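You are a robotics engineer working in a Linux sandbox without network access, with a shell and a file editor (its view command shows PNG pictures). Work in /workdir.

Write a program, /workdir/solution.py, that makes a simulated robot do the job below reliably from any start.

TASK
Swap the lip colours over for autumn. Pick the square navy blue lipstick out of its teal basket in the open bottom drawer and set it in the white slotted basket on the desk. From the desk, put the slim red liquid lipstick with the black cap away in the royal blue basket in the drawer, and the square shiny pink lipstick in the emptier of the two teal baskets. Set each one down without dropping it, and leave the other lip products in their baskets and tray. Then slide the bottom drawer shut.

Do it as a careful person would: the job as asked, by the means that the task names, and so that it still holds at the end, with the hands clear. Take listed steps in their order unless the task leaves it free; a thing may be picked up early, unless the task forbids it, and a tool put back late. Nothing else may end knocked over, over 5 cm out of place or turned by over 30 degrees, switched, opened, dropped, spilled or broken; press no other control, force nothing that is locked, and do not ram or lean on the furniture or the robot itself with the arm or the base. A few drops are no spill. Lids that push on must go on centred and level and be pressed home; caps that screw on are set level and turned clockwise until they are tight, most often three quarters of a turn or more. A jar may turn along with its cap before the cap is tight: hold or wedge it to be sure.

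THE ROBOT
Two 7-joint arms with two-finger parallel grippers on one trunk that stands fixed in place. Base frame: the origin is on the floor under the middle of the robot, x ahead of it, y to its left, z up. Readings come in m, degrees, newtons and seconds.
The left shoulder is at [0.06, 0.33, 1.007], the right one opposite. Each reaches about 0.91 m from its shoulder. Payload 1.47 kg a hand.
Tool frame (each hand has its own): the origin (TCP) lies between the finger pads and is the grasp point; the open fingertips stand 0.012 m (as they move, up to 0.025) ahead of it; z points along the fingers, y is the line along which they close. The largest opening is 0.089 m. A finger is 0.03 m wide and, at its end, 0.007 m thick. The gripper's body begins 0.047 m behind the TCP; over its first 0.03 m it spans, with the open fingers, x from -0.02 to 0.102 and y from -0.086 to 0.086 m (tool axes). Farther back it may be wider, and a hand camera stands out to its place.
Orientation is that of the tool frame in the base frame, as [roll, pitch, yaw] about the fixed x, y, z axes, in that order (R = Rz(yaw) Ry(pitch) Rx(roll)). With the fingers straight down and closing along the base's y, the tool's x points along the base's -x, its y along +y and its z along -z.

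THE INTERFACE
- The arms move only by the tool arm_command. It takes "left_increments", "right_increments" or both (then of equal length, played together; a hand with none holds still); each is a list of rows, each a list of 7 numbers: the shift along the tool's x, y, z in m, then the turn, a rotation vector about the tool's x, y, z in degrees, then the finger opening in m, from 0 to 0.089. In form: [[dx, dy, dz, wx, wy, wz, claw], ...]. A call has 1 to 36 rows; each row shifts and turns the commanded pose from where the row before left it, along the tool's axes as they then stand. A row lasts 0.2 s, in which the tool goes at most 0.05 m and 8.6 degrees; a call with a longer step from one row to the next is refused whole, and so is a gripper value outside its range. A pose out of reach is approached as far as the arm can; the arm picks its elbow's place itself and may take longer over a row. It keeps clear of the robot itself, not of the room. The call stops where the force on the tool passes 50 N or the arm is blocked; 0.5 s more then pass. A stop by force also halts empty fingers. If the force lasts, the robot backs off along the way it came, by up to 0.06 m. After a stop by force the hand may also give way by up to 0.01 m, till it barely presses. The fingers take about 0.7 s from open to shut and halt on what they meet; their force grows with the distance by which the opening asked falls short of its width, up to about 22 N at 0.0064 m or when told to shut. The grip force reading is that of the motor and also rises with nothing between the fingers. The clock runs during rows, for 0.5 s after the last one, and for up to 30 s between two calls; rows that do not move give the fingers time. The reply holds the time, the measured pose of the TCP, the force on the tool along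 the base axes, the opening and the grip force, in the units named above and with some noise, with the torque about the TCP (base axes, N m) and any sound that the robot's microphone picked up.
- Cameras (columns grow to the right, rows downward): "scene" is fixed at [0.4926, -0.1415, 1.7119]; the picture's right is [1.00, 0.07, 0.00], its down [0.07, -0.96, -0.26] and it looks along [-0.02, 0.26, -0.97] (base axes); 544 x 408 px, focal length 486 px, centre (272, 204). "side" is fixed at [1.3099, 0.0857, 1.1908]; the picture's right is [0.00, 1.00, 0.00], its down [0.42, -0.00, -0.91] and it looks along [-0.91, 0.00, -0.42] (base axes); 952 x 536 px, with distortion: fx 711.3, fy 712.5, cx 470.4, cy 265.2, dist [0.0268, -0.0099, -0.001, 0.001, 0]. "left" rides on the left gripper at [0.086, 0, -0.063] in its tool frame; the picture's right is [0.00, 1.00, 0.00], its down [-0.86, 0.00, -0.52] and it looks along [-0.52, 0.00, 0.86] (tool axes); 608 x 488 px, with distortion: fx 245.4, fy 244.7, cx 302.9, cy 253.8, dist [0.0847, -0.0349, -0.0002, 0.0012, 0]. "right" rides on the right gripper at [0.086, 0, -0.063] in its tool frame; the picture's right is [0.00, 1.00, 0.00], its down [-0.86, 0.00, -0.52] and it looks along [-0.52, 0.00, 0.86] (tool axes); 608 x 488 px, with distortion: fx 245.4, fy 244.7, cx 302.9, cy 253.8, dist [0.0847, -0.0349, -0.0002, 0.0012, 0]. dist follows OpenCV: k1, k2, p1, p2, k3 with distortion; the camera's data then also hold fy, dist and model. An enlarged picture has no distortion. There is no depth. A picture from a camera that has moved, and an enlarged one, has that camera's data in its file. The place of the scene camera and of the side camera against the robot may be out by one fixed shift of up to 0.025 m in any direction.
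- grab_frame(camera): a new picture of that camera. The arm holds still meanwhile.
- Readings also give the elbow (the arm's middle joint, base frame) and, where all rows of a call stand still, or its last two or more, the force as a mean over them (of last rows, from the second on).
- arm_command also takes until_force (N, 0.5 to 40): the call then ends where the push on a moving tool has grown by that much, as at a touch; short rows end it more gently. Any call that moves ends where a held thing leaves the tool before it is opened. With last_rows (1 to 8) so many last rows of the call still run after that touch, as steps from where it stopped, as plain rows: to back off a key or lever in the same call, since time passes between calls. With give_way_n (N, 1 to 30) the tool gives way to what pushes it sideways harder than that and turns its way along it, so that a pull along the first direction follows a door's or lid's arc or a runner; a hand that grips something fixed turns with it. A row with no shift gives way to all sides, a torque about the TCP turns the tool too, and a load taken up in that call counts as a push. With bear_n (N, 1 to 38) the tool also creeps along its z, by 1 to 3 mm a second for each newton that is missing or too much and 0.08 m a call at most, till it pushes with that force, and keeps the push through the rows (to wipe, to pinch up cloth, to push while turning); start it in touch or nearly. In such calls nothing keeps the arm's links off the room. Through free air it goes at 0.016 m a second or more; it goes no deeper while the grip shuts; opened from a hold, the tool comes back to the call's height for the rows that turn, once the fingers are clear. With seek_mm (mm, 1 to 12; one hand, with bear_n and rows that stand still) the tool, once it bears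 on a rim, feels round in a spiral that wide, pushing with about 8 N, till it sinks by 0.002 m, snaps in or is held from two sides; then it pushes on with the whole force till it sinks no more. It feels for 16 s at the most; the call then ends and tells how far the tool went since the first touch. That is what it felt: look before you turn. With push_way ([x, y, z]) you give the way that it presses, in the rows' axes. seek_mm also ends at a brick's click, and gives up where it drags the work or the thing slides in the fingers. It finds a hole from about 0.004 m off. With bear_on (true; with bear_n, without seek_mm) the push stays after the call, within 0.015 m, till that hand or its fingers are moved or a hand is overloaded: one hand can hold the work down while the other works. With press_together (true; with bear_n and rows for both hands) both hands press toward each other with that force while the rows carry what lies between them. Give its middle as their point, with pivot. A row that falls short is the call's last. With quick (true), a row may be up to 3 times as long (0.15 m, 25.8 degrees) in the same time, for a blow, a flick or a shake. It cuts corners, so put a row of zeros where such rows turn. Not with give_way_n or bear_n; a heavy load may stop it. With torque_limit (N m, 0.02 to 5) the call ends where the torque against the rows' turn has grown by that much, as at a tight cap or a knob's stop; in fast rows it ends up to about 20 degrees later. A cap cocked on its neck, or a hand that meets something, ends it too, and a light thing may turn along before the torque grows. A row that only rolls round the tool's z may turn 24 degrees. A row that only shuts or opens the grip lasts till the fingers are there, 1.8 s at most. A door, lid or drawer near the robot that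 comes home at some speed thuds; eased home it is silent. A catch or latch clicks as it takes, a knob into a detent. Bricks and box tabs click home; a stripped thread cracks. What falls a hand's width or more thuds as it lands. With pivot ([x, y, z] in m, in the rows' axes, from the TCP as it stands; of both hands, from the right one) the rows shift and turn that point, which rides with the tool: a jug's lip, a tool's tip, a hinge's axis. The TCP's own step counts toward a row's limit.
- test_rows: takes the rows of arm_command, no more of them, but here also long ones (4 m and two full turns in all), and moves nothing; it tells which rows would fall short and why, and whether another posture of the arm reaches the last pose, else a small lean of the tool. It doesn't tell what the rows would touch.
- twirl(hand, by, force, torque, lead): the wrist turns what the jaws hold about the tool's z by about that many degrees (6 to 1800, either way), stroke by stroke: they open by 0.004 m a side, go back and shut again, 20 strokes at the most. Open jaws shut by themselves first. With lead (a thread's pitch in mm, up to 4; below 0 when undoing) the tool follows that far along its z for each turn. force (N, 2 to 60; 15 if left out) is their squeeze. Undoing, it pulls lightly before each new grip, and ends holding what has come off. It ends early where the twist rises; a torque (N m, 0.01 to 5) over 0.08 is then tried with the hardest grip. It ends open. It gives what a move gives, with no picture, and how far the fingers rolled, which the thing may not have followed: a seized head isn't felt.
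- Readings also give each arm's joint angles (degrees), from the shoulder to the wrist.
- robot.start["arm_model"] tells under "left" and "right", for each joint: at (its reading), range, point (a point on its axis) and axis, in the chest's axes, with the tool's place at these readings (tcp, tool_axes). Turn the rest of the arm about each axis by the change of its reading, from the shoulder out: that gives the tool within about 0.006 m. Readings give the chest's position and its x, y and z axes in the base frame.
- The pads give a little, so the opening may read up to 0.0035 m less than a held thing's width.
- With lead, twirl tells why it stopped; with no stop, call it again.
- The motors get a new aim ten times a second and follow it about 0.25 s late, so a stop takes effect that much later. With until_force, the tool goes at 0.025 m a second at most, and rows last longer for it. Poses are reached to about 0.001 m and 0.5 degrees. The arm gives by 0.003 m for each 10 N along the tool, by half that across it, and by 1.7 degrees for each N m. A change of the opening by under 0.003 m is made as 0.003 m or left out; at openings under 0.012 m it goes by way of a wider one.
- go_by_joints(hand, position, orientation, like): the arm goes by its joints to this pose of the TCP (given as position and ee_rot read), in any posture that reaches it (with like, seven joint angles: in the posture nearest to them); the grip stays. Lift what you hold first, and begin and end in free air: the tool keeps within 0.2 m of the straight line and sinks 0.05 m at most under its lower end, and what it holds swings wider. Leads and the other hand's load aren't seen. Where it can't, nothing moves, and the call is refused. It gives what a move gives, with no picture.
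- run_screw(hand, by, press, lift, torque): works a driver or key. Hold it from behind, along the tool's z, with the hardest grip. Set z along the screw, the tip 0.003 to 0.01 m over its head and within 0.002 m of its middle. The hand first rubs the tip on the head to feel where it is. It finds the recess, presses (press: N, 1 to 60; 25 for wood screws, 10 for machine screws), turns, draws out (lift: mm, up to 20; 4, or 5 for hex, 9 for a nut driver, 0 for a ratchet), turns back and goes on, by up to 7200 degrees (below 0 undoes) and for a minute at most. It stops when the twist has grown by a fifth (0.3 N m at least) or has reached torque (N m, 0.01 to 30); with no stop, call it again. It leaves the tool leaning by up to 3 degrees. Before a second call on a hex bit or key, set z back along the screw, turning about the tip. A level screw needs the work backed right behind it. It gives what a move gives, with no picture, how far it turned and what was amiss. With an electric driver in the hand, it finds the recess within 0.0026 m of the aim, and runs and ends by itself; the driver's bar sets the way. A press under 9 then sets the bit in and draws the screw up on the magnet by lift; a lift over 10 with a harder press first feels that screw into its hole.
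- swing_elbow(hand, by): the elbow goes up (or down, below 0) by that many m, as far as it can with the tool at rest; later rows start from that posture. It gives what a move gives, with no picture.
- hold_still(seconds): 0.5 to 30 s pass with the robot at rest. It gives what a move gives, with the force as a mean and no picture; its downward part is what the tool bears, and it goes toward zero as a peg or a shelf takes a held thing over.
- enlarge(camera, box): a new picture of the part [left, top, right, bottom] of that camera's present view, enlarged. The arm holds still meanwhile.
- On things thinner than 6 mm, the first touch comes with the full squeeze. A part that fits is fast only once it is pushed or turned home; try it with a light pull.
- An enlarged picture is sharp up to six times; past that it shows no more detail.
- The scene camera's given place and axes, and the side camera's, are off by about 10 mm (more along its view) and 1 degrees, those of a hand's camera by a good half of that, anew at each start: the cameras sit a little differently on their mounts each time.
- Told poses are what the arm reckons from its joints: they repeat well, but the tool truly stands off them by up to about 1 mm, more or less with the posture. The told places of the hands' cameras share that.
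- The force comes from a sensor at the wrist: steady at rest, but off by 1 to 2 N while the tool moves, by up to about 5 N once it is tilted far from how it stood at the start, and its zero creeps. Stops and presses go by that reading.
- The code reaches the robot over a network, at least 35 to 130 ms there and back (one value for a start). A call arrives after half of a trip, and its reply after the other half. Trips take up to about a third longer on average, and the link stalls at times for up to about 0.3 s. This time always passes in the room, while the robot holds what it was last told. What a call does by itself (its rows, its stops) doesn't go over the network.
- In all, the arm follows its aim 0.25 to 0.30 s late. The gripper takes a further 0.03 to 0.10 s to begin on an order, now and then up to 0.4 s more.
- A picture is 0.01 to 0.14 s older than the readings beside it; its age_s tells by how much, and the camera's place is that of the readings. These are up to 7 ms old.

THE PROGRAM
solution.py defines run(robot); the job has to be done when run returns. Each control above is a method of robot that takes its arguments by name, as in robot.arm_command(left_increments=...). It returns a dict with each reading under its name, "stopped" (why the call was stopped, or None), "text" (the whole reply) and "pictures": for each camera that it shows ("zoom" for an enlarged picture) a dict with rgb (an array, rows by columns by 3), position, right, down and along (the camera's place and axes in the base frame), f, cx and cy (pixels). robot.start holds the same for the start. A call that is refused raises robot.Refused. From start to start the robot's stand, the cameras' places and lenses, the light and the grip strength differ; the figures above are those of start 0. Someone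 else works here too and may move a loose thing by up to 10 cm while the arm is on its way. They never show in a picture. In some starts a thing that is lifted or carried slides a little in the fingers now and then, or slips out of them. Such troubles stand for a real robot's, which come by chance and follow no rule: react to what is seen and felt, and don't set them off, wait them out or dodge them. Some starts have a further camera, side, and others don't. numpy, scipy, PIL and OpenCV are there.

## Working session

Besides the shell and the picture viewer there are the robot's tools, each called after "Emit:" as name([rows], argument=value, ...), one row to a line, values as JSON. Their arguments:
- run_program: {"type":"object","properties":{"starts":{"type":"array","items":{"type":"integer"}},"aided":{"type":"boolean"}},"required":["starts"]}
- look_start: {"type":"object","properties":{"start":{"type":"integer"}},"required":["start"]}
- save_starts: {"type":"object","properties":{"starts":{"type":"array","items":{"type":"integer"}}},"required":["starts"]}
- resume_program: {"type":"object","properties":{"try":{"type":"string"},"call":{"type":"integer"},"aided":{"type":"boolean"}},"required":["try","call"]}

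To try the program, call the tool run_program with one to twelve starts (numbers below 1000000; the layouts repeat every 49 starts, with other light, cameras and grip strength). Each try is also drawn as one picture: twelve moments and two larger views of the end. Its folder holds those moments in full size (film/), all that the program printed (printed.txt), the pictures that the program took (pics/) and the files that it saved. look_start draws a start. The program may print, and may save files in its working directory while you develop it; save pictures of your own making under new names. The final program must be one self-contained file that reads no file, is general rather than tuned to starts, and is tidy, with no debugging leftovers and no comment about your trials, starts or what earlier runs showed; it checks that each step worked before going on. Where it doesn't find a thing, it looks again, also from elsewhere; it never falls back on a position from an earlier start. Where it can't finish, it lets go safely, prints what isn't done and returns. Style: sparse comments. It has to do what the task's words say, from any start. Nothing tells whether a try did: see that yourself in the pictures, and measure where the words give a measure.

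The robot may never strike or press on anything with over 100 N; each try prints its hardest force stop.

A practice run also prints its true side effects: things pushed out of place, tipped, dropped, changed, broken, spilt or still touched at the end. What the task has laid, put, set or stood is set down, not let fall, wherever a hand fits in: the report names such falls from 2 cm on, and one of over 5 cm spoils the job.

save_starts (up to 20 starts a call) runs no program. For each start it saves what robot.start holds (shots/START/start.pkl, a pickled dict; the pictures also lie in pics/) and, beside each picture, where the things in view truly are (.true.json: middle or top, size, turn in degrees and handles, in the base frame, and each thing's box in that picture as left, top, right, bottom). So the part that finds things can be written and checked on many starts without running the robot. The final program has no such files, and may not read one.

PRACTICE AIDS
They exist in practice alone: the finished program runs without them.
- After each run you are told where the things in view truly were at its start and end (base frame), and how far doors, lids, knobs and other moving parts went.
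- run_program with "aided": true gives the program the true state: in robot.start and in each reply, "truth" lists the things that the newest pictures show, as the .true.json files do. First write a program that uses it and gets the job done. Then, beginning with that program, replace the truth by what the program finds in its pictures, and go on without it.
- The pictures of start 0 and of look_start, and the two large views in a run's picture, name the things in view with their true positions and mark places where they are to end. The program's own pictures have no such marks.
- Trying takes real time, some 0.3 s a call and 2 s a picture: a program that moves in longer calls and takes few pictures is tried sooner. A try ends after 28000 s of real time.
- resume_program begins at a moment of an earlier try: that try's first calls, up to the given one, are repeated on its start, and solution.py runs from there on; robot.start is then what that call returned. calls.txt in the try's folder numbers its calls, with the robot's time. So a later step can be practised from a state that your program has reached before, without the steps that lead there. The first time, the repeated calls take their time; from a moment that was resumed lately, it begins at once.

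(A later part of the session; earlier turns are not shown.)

```bash
cd /workdir; mkdir -p dev; cat > dev/montage.py <<'E'
import sys, cv2, numpy as np
def montage(ims, cols, out, labels=None):
    h=max(i.shape[0] for i in ims); w=max(i.shape[1] for i in ims)
    rows=(len(ims)+cols-1)//cols
    M=np.zeros((rows*h,cols*w,3),np.uint8)
    for k,i in enumerate(ims):
        i=i.copy()
        if i.ndim==2: i=cv2.cvtColor(i,cv2.COLOR_GRAY2BGR)
        if labels: cv2.putText(i,str(labels[k]),(4,18),0,0.6,(0,255,255),2)
        M[k//cols*h:k//cols*h+i.shape[0],k%cols*w:k%cols*w+i.shape[1]]=i
    cv2.imwrite(out,M)
E
python3 -c "
import sys; sys.path.insert(0,'dev')
from montage import *
for a in (0,):
  s=list(range(a,a+12))
  montage([cv2.imread(f'shots/{k}/pics/000_scene.png') for k in s],3,'dev/m0.png',s)
"
python3 - <<'E'
import json,pickle
for s in range(20):
    d=json.load(open(f'shots/{s}/pics/000_scene.true.json'))['things']
    st=pickle.load(open(f'shots/{s}/start.pkl','rb'))
    print(s, st['left_position'], st['right_position'], st['chest position'], st['pictures']['scene']['position'], list(st['pictures']))
    for t in d:
        if any(k in t['name'] for k in ['navy','basket','red l','pink','drawer']):
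            print('    ',t['name'],t.get('centre',t.get('top')),t.get('size'),t.get('yaw'),t.get('tilt'),t.get('handles',''),t.get('axis',''),t.get('now',''))
E
```

```text
0 [0.3991, 0.234, 1.0692] [0.4478, -0.1173, 1.0295] [0.0001, 0.0001, 1.0069] [ 0.4926 -0.1415  1.7119] ['scene', 'right', 'left', 'side']
     navy-cased mocha lipstick [0.509, 0.002, 0.74] [0.02, 0.02, 0.032] 163.0 90   
     white basket [0.72, 0.3, 0.722] [0.1, 0.134] -90.0 None   
     red liquid lipstick [0.51, 0.256, 0.728] [0.015, 0.015, 0.088] 180.0 90   
     blue basket [0.543, -0.147, 0.73] [0.097, 0.135] 179.0 None   
     pink-cased rose lipstick [0.58, 0.26, 0.735] [0.02, 0.02, 0.029] 180.0 0   
     nudes basket [0.532, 0.017, 0.73] [0.099, 0.133] -179.0 None   
     lip drawer [0.6, -0.083, 0.747] None None None [[0.6, 0.134, 0.762]] [0.0, 1.0, 0.0] 0.32
     blue basket [0.543, -0.147, 0.756] [0.119, 0.157, 0.056] 179.0 0   
1 [0.432, 0.1661, 1.0116] [0.4155, -0.205, 1.024] [-0.0, 0.0001, 1.0069] [0.9069 0.1225 1.993 ] ['scene', 'right', 'left', 'side']
     navy-cased mocha lipstick [0.459, -0.098, 0.74] [0.02, 0.02, 0.032] 163.0 90   
     white basket [0.67, 0.2, 0.722] [0.1, 0.134] -90.0 None   
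     red liquid lipstick [0.46, 0.156, 0.728] [0.015, 0.015, 0.088] 180.0 90   
     blue basket [0.493, -0.247, 0.73] [0.097, 0.135] 179.0 None   
     pink-cased rose lipstick [0.53, 0.16, 0.735] [0.02, 0.02, 0.029] 180.0 0   
     nudes basket [0.482, -0.082, 0.73] [0.099, 0.133] -179.0 None   
     lip drawer [0.55, -0.183, 0.747] None None None [[0.55, 0.034, 0.762]] [0.0, 1.0, 0.0] 0.32
     pink-cased rose lipstick cap [0.53, 0.16, 0.767] [0.02, 0.02, 0.035] 180.0 0   
     blue basket [0.493, -0.247, 0.756] [0.119, 0.157, 0.056] 179.0 0   
     red liquid lipstick cap [0.46, 0.136, 0.728] [0.015, 0.015, 0.103] 180.0 90   
2 [0.4224, 0.1905, 1.0176] [0.4202, -0.1945, 1.0176] [0.0001, 0.0001, 1.007] [0.7921 0.0101 1.7177] ['scene', 'right', 'left', 'side']
     navy-cased mocha lipstick [0.609, -0.098, 0.74] [0.02, 0.02, 0.032] 163.0 90   
     white basket [0.82, 0.2, 0.722] [0.1, 0.134] -90.0 None   
     red liquid lipstick [0.61, 0.156, 0.728] [0.015, 0.015, 0.088] 180.0 90   
     blue basket [0.643, -0.247, 0.73] [0.097, 0.135] 179.0 None   
     pink-cased rose lipstick [0.68, 0.16, 0.735] [0.02, 0.02, 0.029] 180.0 0   
     nudes basket [0.632, -0.083, 0.73] [0.099, 0.133] -179.0 None   
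     lip drawer [0.7, -0.183, 0.747] None None None [[0.7, 0.034, 0.762]] [0.0, 1.0, 0.0] 0.32
     navy-cased mocha lipstick cap [0.599, -0.13, 0.74] [0.02, 0.02, 0.034] 163.0 90   
     blue basket [0.643, -0.247, 0.756] [0.119, 0.157, 0.056] 179.0 0   
     red liquid lipstick cap [0.61, 0.136, 0.728] [0.015, 0.015, 0.103] 180.0 90   
3 [0.4308, 0.17, 1.0565] [0.4297, -0.1719, 1.0667] [0.0, -0.0001, 1.0071] [0.8281 0.058  1.6731] ['scene', 'right', 'left', 'side']
     navy-cased mocha lipstick [0.509, -0.098, 0.74] [0.02, 0.02, 0.032] 163.0 90   
     white basket [0.72, 0.2, 0.722] [0.1, 0.134] -90.0 None   
     red liquid lipstick [0.51, 0.156, 0.728] [0.015, 0.015, 0.088] 180.0 90   
     blue basket [0.543, -0.247, 0.73] [0.097, 0.135] 179.0 None   
     pink-cased rose lipstick [0.58, 0.16, 0.735] [0.02, 0.02, 0.029] 180.0 0   
     nudes basket [0.532, -0.083, 0.73] [0.099, 0.133] -179.0 None   
     lip drawer [0.6, -0.183, 0.747] None None None [[0.6, 0.034, 0.762]] [0.0, 1.0, 0.0] 0.32
     pink-cased rose lipstick cap [0.58, 0.16, 0.767] [0.02, 0.02, 0.035] 180.0 0   
     navy-cased mocha lipstick cap [0.499, -0.13, 0.74] [0.02, 0.02, 0.034] 163.0 90   
4 [0.3982, 0.2361, 1.0415] [0.4364, -0.1544, 1.0368] [0.0001, 0.0001, 1.007] [0.7349 0.1707 1.7039] ['scene', 'right', 'left', 'side']
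     navy-cased mocha lipstick [0.509, 0.002, 0.74] [0.02, 0.02, 0.032] 163.0 90   
     white basket [0.72, 0.3, 0.722] [0.1, 0.134] -90.0 None   
     red liquid lipstick [0.51, 0.256, 0.728] [0.015, 0.015, 0.088] 180.0 90   
     blue basket [0.543, -0.147, 0.73] [0.097, 0.135] 179.0 None   
     pink-cased rose lipstick [0.58, 0.26, 0.735] [0.02, 0.02, 0.029] 180.0 0   
     nudes basket [0.532, 0.017, 0.73] [0.099, 0.133] -179.0 None   
     lip drawer [0.6, -0.083, 0.747] None None None [[0.6, 0.134, 0.762]] [0.0, 1.0, 0.0] 0.32
     blue basket [0.543, -0.147, 0.756] [0.119, 0.157, 0.056] 179.0 0   
5 [0.4447, 0.129, 1.0165] [0.4861, -0.2211, 0.9798] [-0.0001, -0.0, 1.007] [ 0.7359 -0.2247  1.6701] ['scene', 'right', 'left', 'side']
     navy-cased mocha lipstick [0.459, -0.098, 0.74] [0.02, 0.02, 0.032] 163.0 90   
     white basket [0.67, 0.2, 0.722] [0.1, 0.134] -90.0 None   
     red liquid lipstick [0.46, 0.156, 0.728] [0.015, 0.015, 0.088] 180.0 90   
     blue basket [0.493, -0.247, 0.73] [0.097, 0.135] 179.0 None   
     pink-cased rose lipstick [0.53, 0.16, 0.735] [0.02, 0.02, 0.029] 180.0 0   
     nudes basket [0.482, -0.082, 0.73] [0.099, 0.133] -179.0 None   
     lip drawer [0.55, -0.183, 0.747] None None None [[0.55, 0.034, 0.762]] [0.0, 1.0, 0.0] 0.32
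     blue basket [0.493, -0.247, 0.756] [0.119, 0.157, 0.056] 179.0 0   
6 [0.4432, 0.1319, 1.0319] [0.4328, -0.1656, 1.0599] [-0.0001, 0.0, 1.0069] [ 0.7711 -0.0237  1.7229] ['scene', 'right', 'left', 'side']
     navy-cased mocha lipstick [0.609, -0.098, 0.74] [0.02, 0.02, 0.032] 163.0 90   
     white basket [0.82, 0.2, 0.722] [0.1, 0.134] -90.0 None   
     red liquid lipstick [0.61, 0.156, 0.728] [0.015, 0.015, 0.088] 180.0 90   
     blue basket [0.643, -0.247, 0.73] [0.097, 0.135] 179.0 None   
     pink-cased rose lipstick [0.68, 0.16, 0.735] [0.02, 0.02, 0.029] 180.0 0   
     nudes basket [0.632, -0.083, 0.73] [0.099, 0.133] -179.0 None   
     lip drawer [0.7, -0.183, 0.747] None None None [[0.7, 0.034, 0.762]] [0.0, 1.0, 0.0] 0.32
     red liquid lipstick cap [0.61, 0.136, 0.728] [0.015, 0.015, 0.103] 180.0 90   
     pink-cased rose lipstick cap [0.68, 0.16, 0.767] [0.02, 0.02, 0.035] 180.0 0   
     navy-cased mocha lipstick cap [0.599, -0.13, 0.74] [0.02, 0.02, 0.034] 163.0 90   
     nudes basket [0.632, -0.083, 0.756] [0.125, 0.159, 0.056] -179.0 0   
     blue basket [0.643, -0.247, 0.756] [0.119, 0.157, 0.056] 179.0 0   
7 [0.4437, 0.1316, 1.0075] [0.5152, -0.2089, 0.9859] [-0.0001, -0.0001, 1.007] [0.656  0.0952 1.7154] ['scene', 'right', 'left', 'side']
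     navy-cased mocha lipstick [0.509, -0.098, 0.74] [0.02, 0.02, 0.032] 163.0 90   
     white basket [0.72, 0.2, 0.722] [0.1, 0.134] -90.0 None   
     red liquid lipstick [0.51, 0.156, 0.728] [0.015, 0.015, 0.088] 180.0 90   
     blue basket [0.543, -0.247, 0.73] [0.097, 0.135] 179.0 None   
     pink-cased rose lipstick [0.58, 0.16, 0.735] [0.02, 0.02, 0.029] 180.0 0   
     nudes basket [0.532, -0.083, 0.73] [0.099, 0.133] -179.0 None   
     lip drawer [0.6, -0.183, 0.747] None None None [[0.6, 0.034, 0.762]] [0.0, 1.0, 0.0] 0.32
     blue basket [0.543, -0.247, 0.756] [0.119, 0.157, 0.056] 179.0 0   
     black-cased dark red lipstick [0.563, -0.225, 0.739] [0.018, 0.018, 0.034] 177.0 90   
8 [0.4377, 0.3057, 1.0358] [0.3842, -0.0755, 1.0666] [0.0, -0.0001, 1.0071] [ 0.8024 -0.1205  1.6688] ['scene', 'right', 'left', 'side']
     navy-cased mocha lipstick [0.509, 0.002, 0.74] [0.02, 0.02, 0.032] 163.0 90   
     white basket [0.72, 0.3, 0.722] [0.1, 0.134] -90.0 None   
     red liquid lipstick [0.51, 0.256, 0.728] [0.015, 0.015, 0.088] 180.0 90   
     blue basket [0.543, -0.147, 0.73] [0.097, 0.135] 179.0 None   
     pink-cased rose lipstick [0.58, 0.26, 0.735] [0.02, 0.02, 0.029] 180.0 0   
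     nudes basket [0.532, 0.017, 0.73] [0.099, 0.133] -179.0 None   
     lip drawer [0.6, -0.083, 0.747] None None None [[0.6, 0.134, 0.762]] [0.0, 1.0, 0.0] 0.32
     pink-cased rose lipstick cap [0.58, 0.26, 0.767] [0.02, 0.02, 0.035] 180.0 0   
     red liquid lipstick cap [0.51, 0.236, 0.728] [0.015, 0.015, 0.103] 180.0 90   
     navy-cased mocha lipstick cap [0.499, -0.03, 0.74] [0.02, 0.02, 0.034] 163.0 90   
9 [0.5591, 0.2272, 0.9697] [0.4492, -0.2151, 0.9877] [0.0001, -0.0001, 1.0068] [0.7756 0.074  1.6721] ['scene', 'right', 'left', 'side']
     navy-cased mocha lipstick [0.459, -0.098, 0.74] [0.02, 0.02, 0.032] 163.0 90   
     white basket [0.67, 0.2, 0.722] [0.1, 0.134] -90.0 None   
     red liquid lipstick [0.46, 0.156, 0.728] [0.015, 0.015, 0.088] 180.0 90   
     blue basket [0.493, -0.247, 0.73] [0.097, 0.135] 179.0 None   
     pink-cased rose lipstick [0.53, 0.16, 0.735] [0.02, 0.02, 0.029] 180.0 0   
     nudes basket [0.482, -0.082, 0.73] [0.099, 0.133] -179.0 None   
     lip drawer [0.55, -0.183, 0.747] None None None [[0.55, 0.034, 0.762]] [0.0, 1.0, 0.0] 0.32
     pink-cased rose lipstick cap [0.53, 0.16, 0.767] [0.02, 0.02, 0.035] 180.0 0   
     blue basket [0.493, -0.247, 0.756] [0.119, 0.157, 0.056] 179.0 0   
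10 [0.4576, 0.2154, 1.0084] [0.4226, -0.1872, 1.0557] [0.0001, -0.0001, 1.0069] [ 0.941  -0.0034  1.6727] ['scene', 'right', 'left', 'side']
     navy-cased mocha lipstick [0.609, -0.098, 0.74] [0.02, 0.02, 0.032] 163.0 90   
     white basket [0.82, 0.2, 0.722] [0.1, 0.134] -90.0 None   
     red liquid lipstick [0.61, 0.156, 0.728] [0.015, 0.015, 0.088] 180.0 90   
     blue basket [0.643, -0.247, 0.73] [0.097, 0.135] 179.0 None   
     pink-cased rose lipstick [0.68, 0.16, 0.735] [0.02, 0.02, 0.029] 180.0 0   
     nudes basket [0.632, -0.083, 0.73] [0.099, 0.133] -179.0 None   
     lip drawer [0.7, -0.183, 0.747] None None None [[0.7, 0.034, 0.762]] [0.0, 1.0, 0.0] 0.32
     pink-cased rose lipstick cap [0.68, 0.16, 0.767] [0.02, 0.02, 0.035] 180.0 0   
     red liquid lipstick cap [0.61, 0.136, 0.728] [0.015, 0.015, 0.103] 180.0 90   
     navy-cased mocha lipstick cap [0.599, -0.13, 0.74] [0.02, 0.02, 0.034] 163.0 90   
     blue basket [0.643, -0.247, 0.756] [0.119, 0.157, 0.056] 179.0 0   
     nudes basket [0.632, -0.083, 0.756] [0.125, 0.159, 0.056] -179.0 0   
11 [0.4408, 0.14, 0.986] [0.3782, -0.2672, 1.069] [-0.0, 0.0, 1.0071] [ 0.6606 -0.1699  1.7098] ['scene', 'right', 'left', 'side']
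     navy-cased mocha lipstick [0.459, -0.148, 0.74] [0.02, 0.02, 0.032] 163.0 90   
     white basket [0.67, 0.15, 0.722] [0.1, 0.134] -90.0 None   
     red liquid lipstick [0.46, 0.106, 0.728] [0.015, 0.015, 0.088] 180.0 90   
     blue basket [0.493, -0.297, 0.73] [0.097, 0.135] 179.0 None   
     pink-cased rose lipstick [0.53, 0.11, 0.735] [0.02, 0.02, 0.029] 180.0 0   
     nudes basket [0.482, -0.132, 0.73] [0.099, 0.133] -179.0 None   
     lip drawer [0.55, -0.233, 0.747] None None None [[0.55, -0.016, 0.762]] [0.0, 1.0, 0.0] 0.32
     pink-cased rose lipstick cap [0.53, 0.11, 0.767] [0.02, 0.02, 0.035] 180.0 0   
     red liquid lipstick cap [0.46, 0.086, 0.728] [0.015, 0.015, 0.103] 180.0 90   
12 [0.4213, 0.2812, 1.0323] [0.4402, -0.1438, 1.0364] [0.0001, 0.0, 1.0072] [0.41   0.1957 1.7195] ['scene', 'right', 'left', 'side']
     navy-cased mocha lipstick [0.509, 0.002, 0.74] [0.02, 0.02, 0.032] 163.0 90   
     white basket [0.72, 0.3, 0.722] [0.1, 0.134] -90.0 None   
     red liquid lipstick [0.51, 0.256, 0.728] [0.015, 0.015, 0.088] 180.0 90   
     blue basket [0.543, -0.147, 0.73] [0.097, 0.135] 179.0 None   
     pink-cased rose lipstick [0.58, 0.26, 0.735] [0.02, 0.02, 0.029] 180.0 0   
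     nudes basket [0.532, 0.017, 0.73] [0.099, 0.133] -179.0 None   
     lip drawer [0.6, -0.083, 0.747] None None None [[0.6, 0.134, 0.762]] [0.0, 1.0, 0.0] 0.32
     blue basket [0.543, -0.147, 0.756] [0.119, 0.157, 0.056] 179.0 0   
     pink-cased rose lipstick cap [0.58, 0.26, 0.767] [0.02, 0.02, 0.035] 180.0 0   
13 [0.4362, 0.1533, 1.0684] [0.4231, -0.1878, 1.0296] [0.0002, -0.0001, 1.0071] [ 0.6562 -0.242   1.6885] ['scene', 'right', 'left', 'side']
     navy-cased mocha lipstick [0.459, -0.098, 0.74] [0.02, 0.02, 0.032] 163.0 90   
     white basket [0.67, 0.2, 0.722] [0.1, 0.134] -90.0 None   
     red liquid lipstick [0.46, 0.156, 0.728] [0.015, 0.015, 0.088] 180.0 90   
     blue basket [0.493, -0.247, 0.73] [0.097, 0.135] 179.0 None   
     pink-cased rose lipstick [0.53, 0.16, 0.735] [0.02, 0.02, 0.029] 180.0 0   
     nudes basket [0.482, -0.082, 0.73] [0.099, 0.133] -179.0 None   
     lip drawer [0.55, -0.183, 0.747] None None None [[0.55, 0.034, 0.762]] [0.0, 1.0, 0.0] 0.32
     blue basket [0.493, -0.247, 0.756] [0.119, 0.157, 0.056] 179.0 0   
     navy-cased mocha lipstick cap [0.449, -0.13, 0.74] [0.02, 0.02, 0.034] 163.0 90   
14 [0.4406, 0.1409, 1.0617] [0.4164, -0.2017, 1.0323] [-0.0003, -0.0001, 1.0069] [0.7788 0.077  1.7141] ['scene', 'right', 'left', 'side']
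     navy-cased mocha lipstick [0.609, -0.098, 0.74] [0.02, 0.02, 0.032] 163.0 90   
     white basket [0.82, 0.2, 0.722] [0.1, 0.134] -90.0 None   
     red liquid lipstick [0.61, 0.156, 0.728] [0.015, 0.015, 0.088] 180.0 90   
     blue basket [0.643, -0.247, 0.73] [0.097, 0.135] 179.0 None   
     pink-cased rose lipstick [0.68, 0.16, 0.735] [0.02, 0.02, 0.029] 180.0 0   
     nudes basket [0.632, -0.083, 0.73] [0.099, 0.133] -179.0 None   
     lip drawer [0.7, -0.183, 0.747] None None None [[0.7, 0.034, 0.762]] [0.0, 1.0, 0.0] 0.32
     navy-cased mocha lipstick cap [0.599, -0.13, 0.74] [0.02, 0.02, 0.034] 163.0 90   
     blue basket [0.643, -0.247, 0.756] [0.119, 0.157, 0.056] 179.0 0   
     nudes basket [0.632, -0.083, 0.756] [0.125, 0.159, 0.056] -179.0 0   
     red liquid lipstick cap [0.61, 0.136, 0.728] [0.015, 0.015, 0.103] 180.0 90   
15 [0.4343, 0.1598, 1.035] [0.4062, -0.2219, 1.0345] [0.0001, 0.0, 1.0071] [0.6644 0.152  1.7031] ['scene', 'right', 'left', 'side']
     navy-cased mocha lipstick [0.509, -0.098, 0.74] [0.02, 0.02, 0.032] 163.0 90   
     white basket [0.72, 0.2, 0.722] [0.1, 0.134] -90.0 None   
     red liquid lipstick [0.51, 0.156, 0.728] [0.015, 0.015, 0.088] 180.0 90   
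     blue basket [0.543, -0.247, 0.73] [0.097, 0.135] 179.0 None   
     pink-cased rose lipstick [0.58, 0.16, 0.735] [0.02, 0.02, 0.029] 180.0 0   
     nudes basket [0.532, -0.083, 0.73] [0.099, 0.133] -179.0 None   
     lip drawer [0.6, -0.183, 0.747] None None None [[0.6, 0.034, 0.762]] [0.0, 1.0, 0.0] 0.32
     pink-cased rose lipstick cap [0.58, 0.16, 0.767] [0.02, 0.02, 0.035] 180.0 0   
     blue basket [0.543, -0.247, 0.756] [0.119, 0.157, 0.056] 179.0 0   
     red liquid lipstick cap [0.51, 0.136, 0.728] [0.015, 0.015, 0.103] 180.0 90   
     navy-cased mocha lipstick cap [0.499, -0.13, 0.74] [0.02, 0.02, 0.034] 163.0 90   
16 [0.4574, 0.2747, 1.0335] [0.4456, -0.124, 0.9989] [-0.0, -0.0001, 1.0069] [0.8026 0.221  1.6745] ['scene', 'right', 'left', 'side']
     navy-cased mocha lipstick [0.509, 0.002, 0.74] [0.02, 0.02, 0.032] 163.0 90   
     white basket [0.72, 0.3, 0.722] [0.1, 0.134] -90.0 None   
     red liquid lipstick [0.51, 0.256, 0.728] [0.015, 0.015, 0.088] 180.0 90   
     blue basket [0.543, -0.146, 0.73] [0.097, 0.135] 179.0 None   
     pink-cased rose lipstick [0.58, 0.26, 0.735] [0.02, 0.02, 0.029] 180.0 0   
     nudes basket [0.532, 0.018, 0.73] [0.099, 0.133] -179.0 None   
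     lip drawer [0.6, -0.083, 0.747] None None None [[0.6, 0.134, 0.762]] [0.0, 1.0, 0.0] 0.32
     blue basket [0.543, -0.146, 0.756] [0.119, 0.157, 0.056] 179.0 0   
17 [0.4614, 0.206, 0.9841] [0.4663, -0.1958, 1.0663] [-0.0002, -0.0, 1.007] [ 0.2239 -0.2622  1.6643] ['scene', 'right', 'left', 'side']
     navy-cased mocha lipstick [0.459, -0.098, 0.74] [0.02, 0.02, 0.032] 163.0 90   
     white basket [0.67, 0.2, 0.722] [0.1, 0.134] -90.0 None   
     red liquid lipstick [0.46, 0.156, 0.728] [0.015, 0.015, 0.088] 180.0 90   
     blue basket [0.493, -0.247, 0.73] [0.097, 0.135] 179.0 None   
     pink-cased rose lipstick [0.53, 0.16, 0.735] [0.02, 0.02, 0.029] 180.0 0   
     nudes basket [0.482, -0.082, 0.73] [0.099, 0.133] -179.0 None   
     lip drawer [0.55, -0.183, 0.747] None None None [[0.55, 0.034, 0.762]] [0.0, 1.0, 0.0] 0.32
     pink-cased rose lipstick cap [0.53, 0.16, 0.767] [0.02, 0.02, 0.035] 180.0 0   
     red liquid lipstick cap [0.46, 0.136, 0.728] [0.015, 0.015, 0.103] 180.0 90   
18 [0.443, 0.133, 0.998] [0.404, -0.2262, 1.0383] [0.0001, 0.0001, 1.007] [ 0.867  -0.0265  1.6997] ['scene', 'right', 'left', 'side']
     navy-cased mocha lipstick [0.609, -0.098, 0.74] [0.02, 0.02, 0.032] 163.0 90   
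     white basket [0.82, 0.2, 0.722] [0.1, 0.134] -90.0 None   
     red liquid lipstick [0.61, 0.156, 0.728] [0.015, 0.015, 0.088] 180.0 90   
     blue basket [0.643, -0.247, 0.73] [0.097, 0.135] 179.0 None   
     pink-cased rose lipstick [0.68, 0.16, 0.735] [0.02, 0.02, 0.029] 180.0 0   
     nudes basket [0.632, -0.083, 0.73] [0.099, 0.133] -179.0 None   
     lip drawer [0.7, -0.183, 0.747] None None None [[0.7, 0.034, 0.762]] [0.0, 1.0, 0.0] 0.32
     red liquid lipstick cap [0.61, 0.136, 0.728] [0.015, 0.015, 0.103] 180.0 90   
     pink-cased rose lipstick cap [0.68, 0.16, 0.767] [0.02, 0.02, 0.035] 180.0 0   
     navy-cased mocha lipstick cap [0.599, -0.13, 0.74] [0.02, 0.02, 0.034] 163.0 90   
19 [0.414, 0.2063, 1.0694] [0.4223, -0.189, 1.0357] [-0.0001, 0.0, 1.007] [ 0.7692 -0.1886  1.6837] ['scene', 'right', 'left', 'side']
     navy-cased mocha lipstick [0.509, -0.098, 0.74] [0.02, 0.02, 0.032] 163.0 90   
     white basket [0.72, 0.2, 0.722] [0.1, 0.134] -90.0 None   
     red liquid lipstick [0.51, 0.156, 0.728] [0.015, 0.015, 0.088] 180.0 90   
     blue basket [0.543, -0.247, 0.73] [0.097, 0.135] 179.0 None   
     pink-cased rose lipstick [0.58, 0.16, 0.735] [0.02, 0.02, 0.029] 180.0 0   
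     nudes basket [0.532, -0.083, 0.73] [0.099, 0.133] -179.0 None   
     lip drawer [0.6, -0.183, 0.747] None None None [[0.6, 0.034, 0.762]] [0.0, 1.0, 0.0] 0.32
     navy-cased mocha lipstick cap [0.499, -0.13, 0.74] [0.02, 0.02, 0.034] 163.0 90   
     blue basket [0.543, -0.247, 0.756] [0.119, 0.157, 0.056] 179.0 0   
     nudes basket [0.532, -0.083, 0.756] [0.125, 0.159, 0.056] -179.0 0   
```

View /workdir/dev/m0.png

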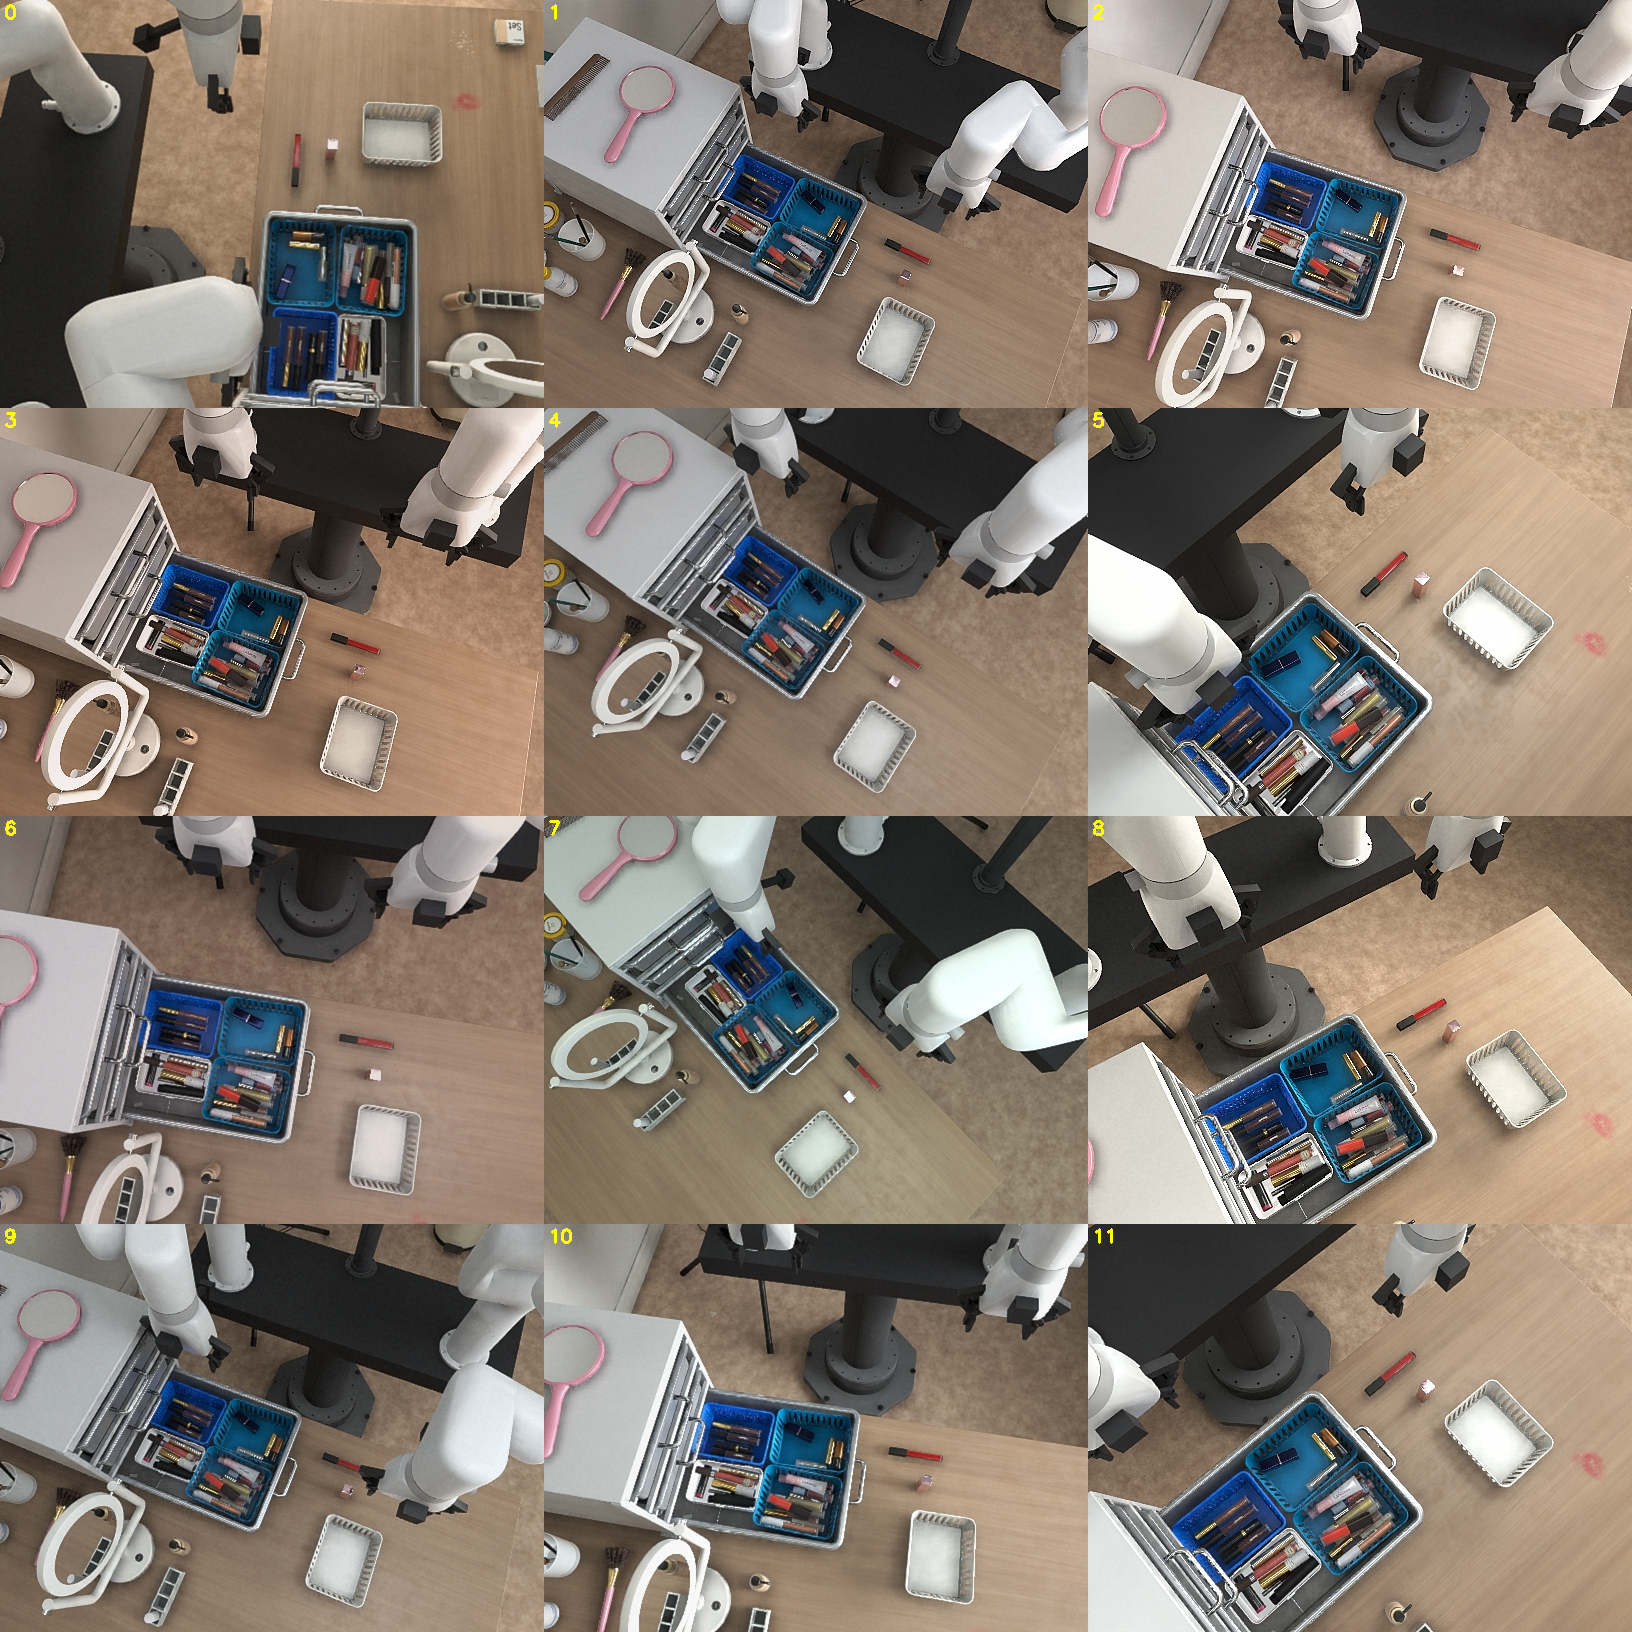

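Emit:
save_starts(starts=[40,41,42,43,44,45,46,47,48,49,50,51,98,1000,12345,500001])

```text
shots/40: start.pkl, pics/000_scene.true.json, pics/000_right.true.json, pics/000_left.true.json, pics/000_side.true.json
shots/41: start.pkl, pics/000_scene.true.json, pics/000_right.true.json, pics/000_left.true.json, pics/000_side.true.json
shots/42: start.pkl, pics/000_scene.true.json, pics/000_right.true.json, pics/000_left.true.json, pics/000_side.true.json
shots/43: start.pkl, pics/000_scene.true.json, pics/000_right.true.json, pics/000_left.true.json, pics/000_side.true.json
shots/44: start.pkl, pics/000_scene.true.json, pics/000_right.true.json, pics/000_left.true.json, pics/000_side.true.json
shots/45: start.pkl, pics/000_scene.true.json, pics/000_right.true.json, pics/000_left.true.json, pics/000_side.true.json
shots/46: start.pkl, pics/000_scene.true.json, pics/000_right.true.json, pics/000_left.true.json, pics/000_side.true.json
shots/47: start.pkl, pics/000_scene.true.json, pics/000_right.true.json, pics/000_left.true.json, pics/000_side.true.json
shots/48: start.pkl, pics/000_scene.true.json, pics/000_right.true.json, pics/000_left.true.json, pics/000_side.true.json
shots/49: start.pkl, pics/000_scene.true.json, pics/000_right.true.json, pics/000_left.true.json, pics/000_side.true.json
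shots/50: start.pkl, pics/000_scene.true.json, pics/000_right.true.json, pics/000_left.true.json, pics/000_side.true.json
shots/51: start.pkl, pics/000_scene.true.json, pics/000_right.true.json, pics/000_left.true.json, pics/000_side.true.json
shots/98: start.pkl, pics/000_scene.true.json, pics/000_right.true.json, pics/000_left.true.json, pics/000_side.true.json
shots/1000: start.pkl, pics/000_scene.true.json, pics/000_right.true.json, pics/000_left.true.json, pics/000_side.true.json
shots/12345: start.pkl, pics/000_scene.true.json, pics/000_right.true.json, pics/000_left.true.json, pics/000_side.true.json
shots/500001: start.pkl, pics/000_scene.true.json, pics/000_right.true.json, pics/000_left.true.json, pics/000_side.true.json
```

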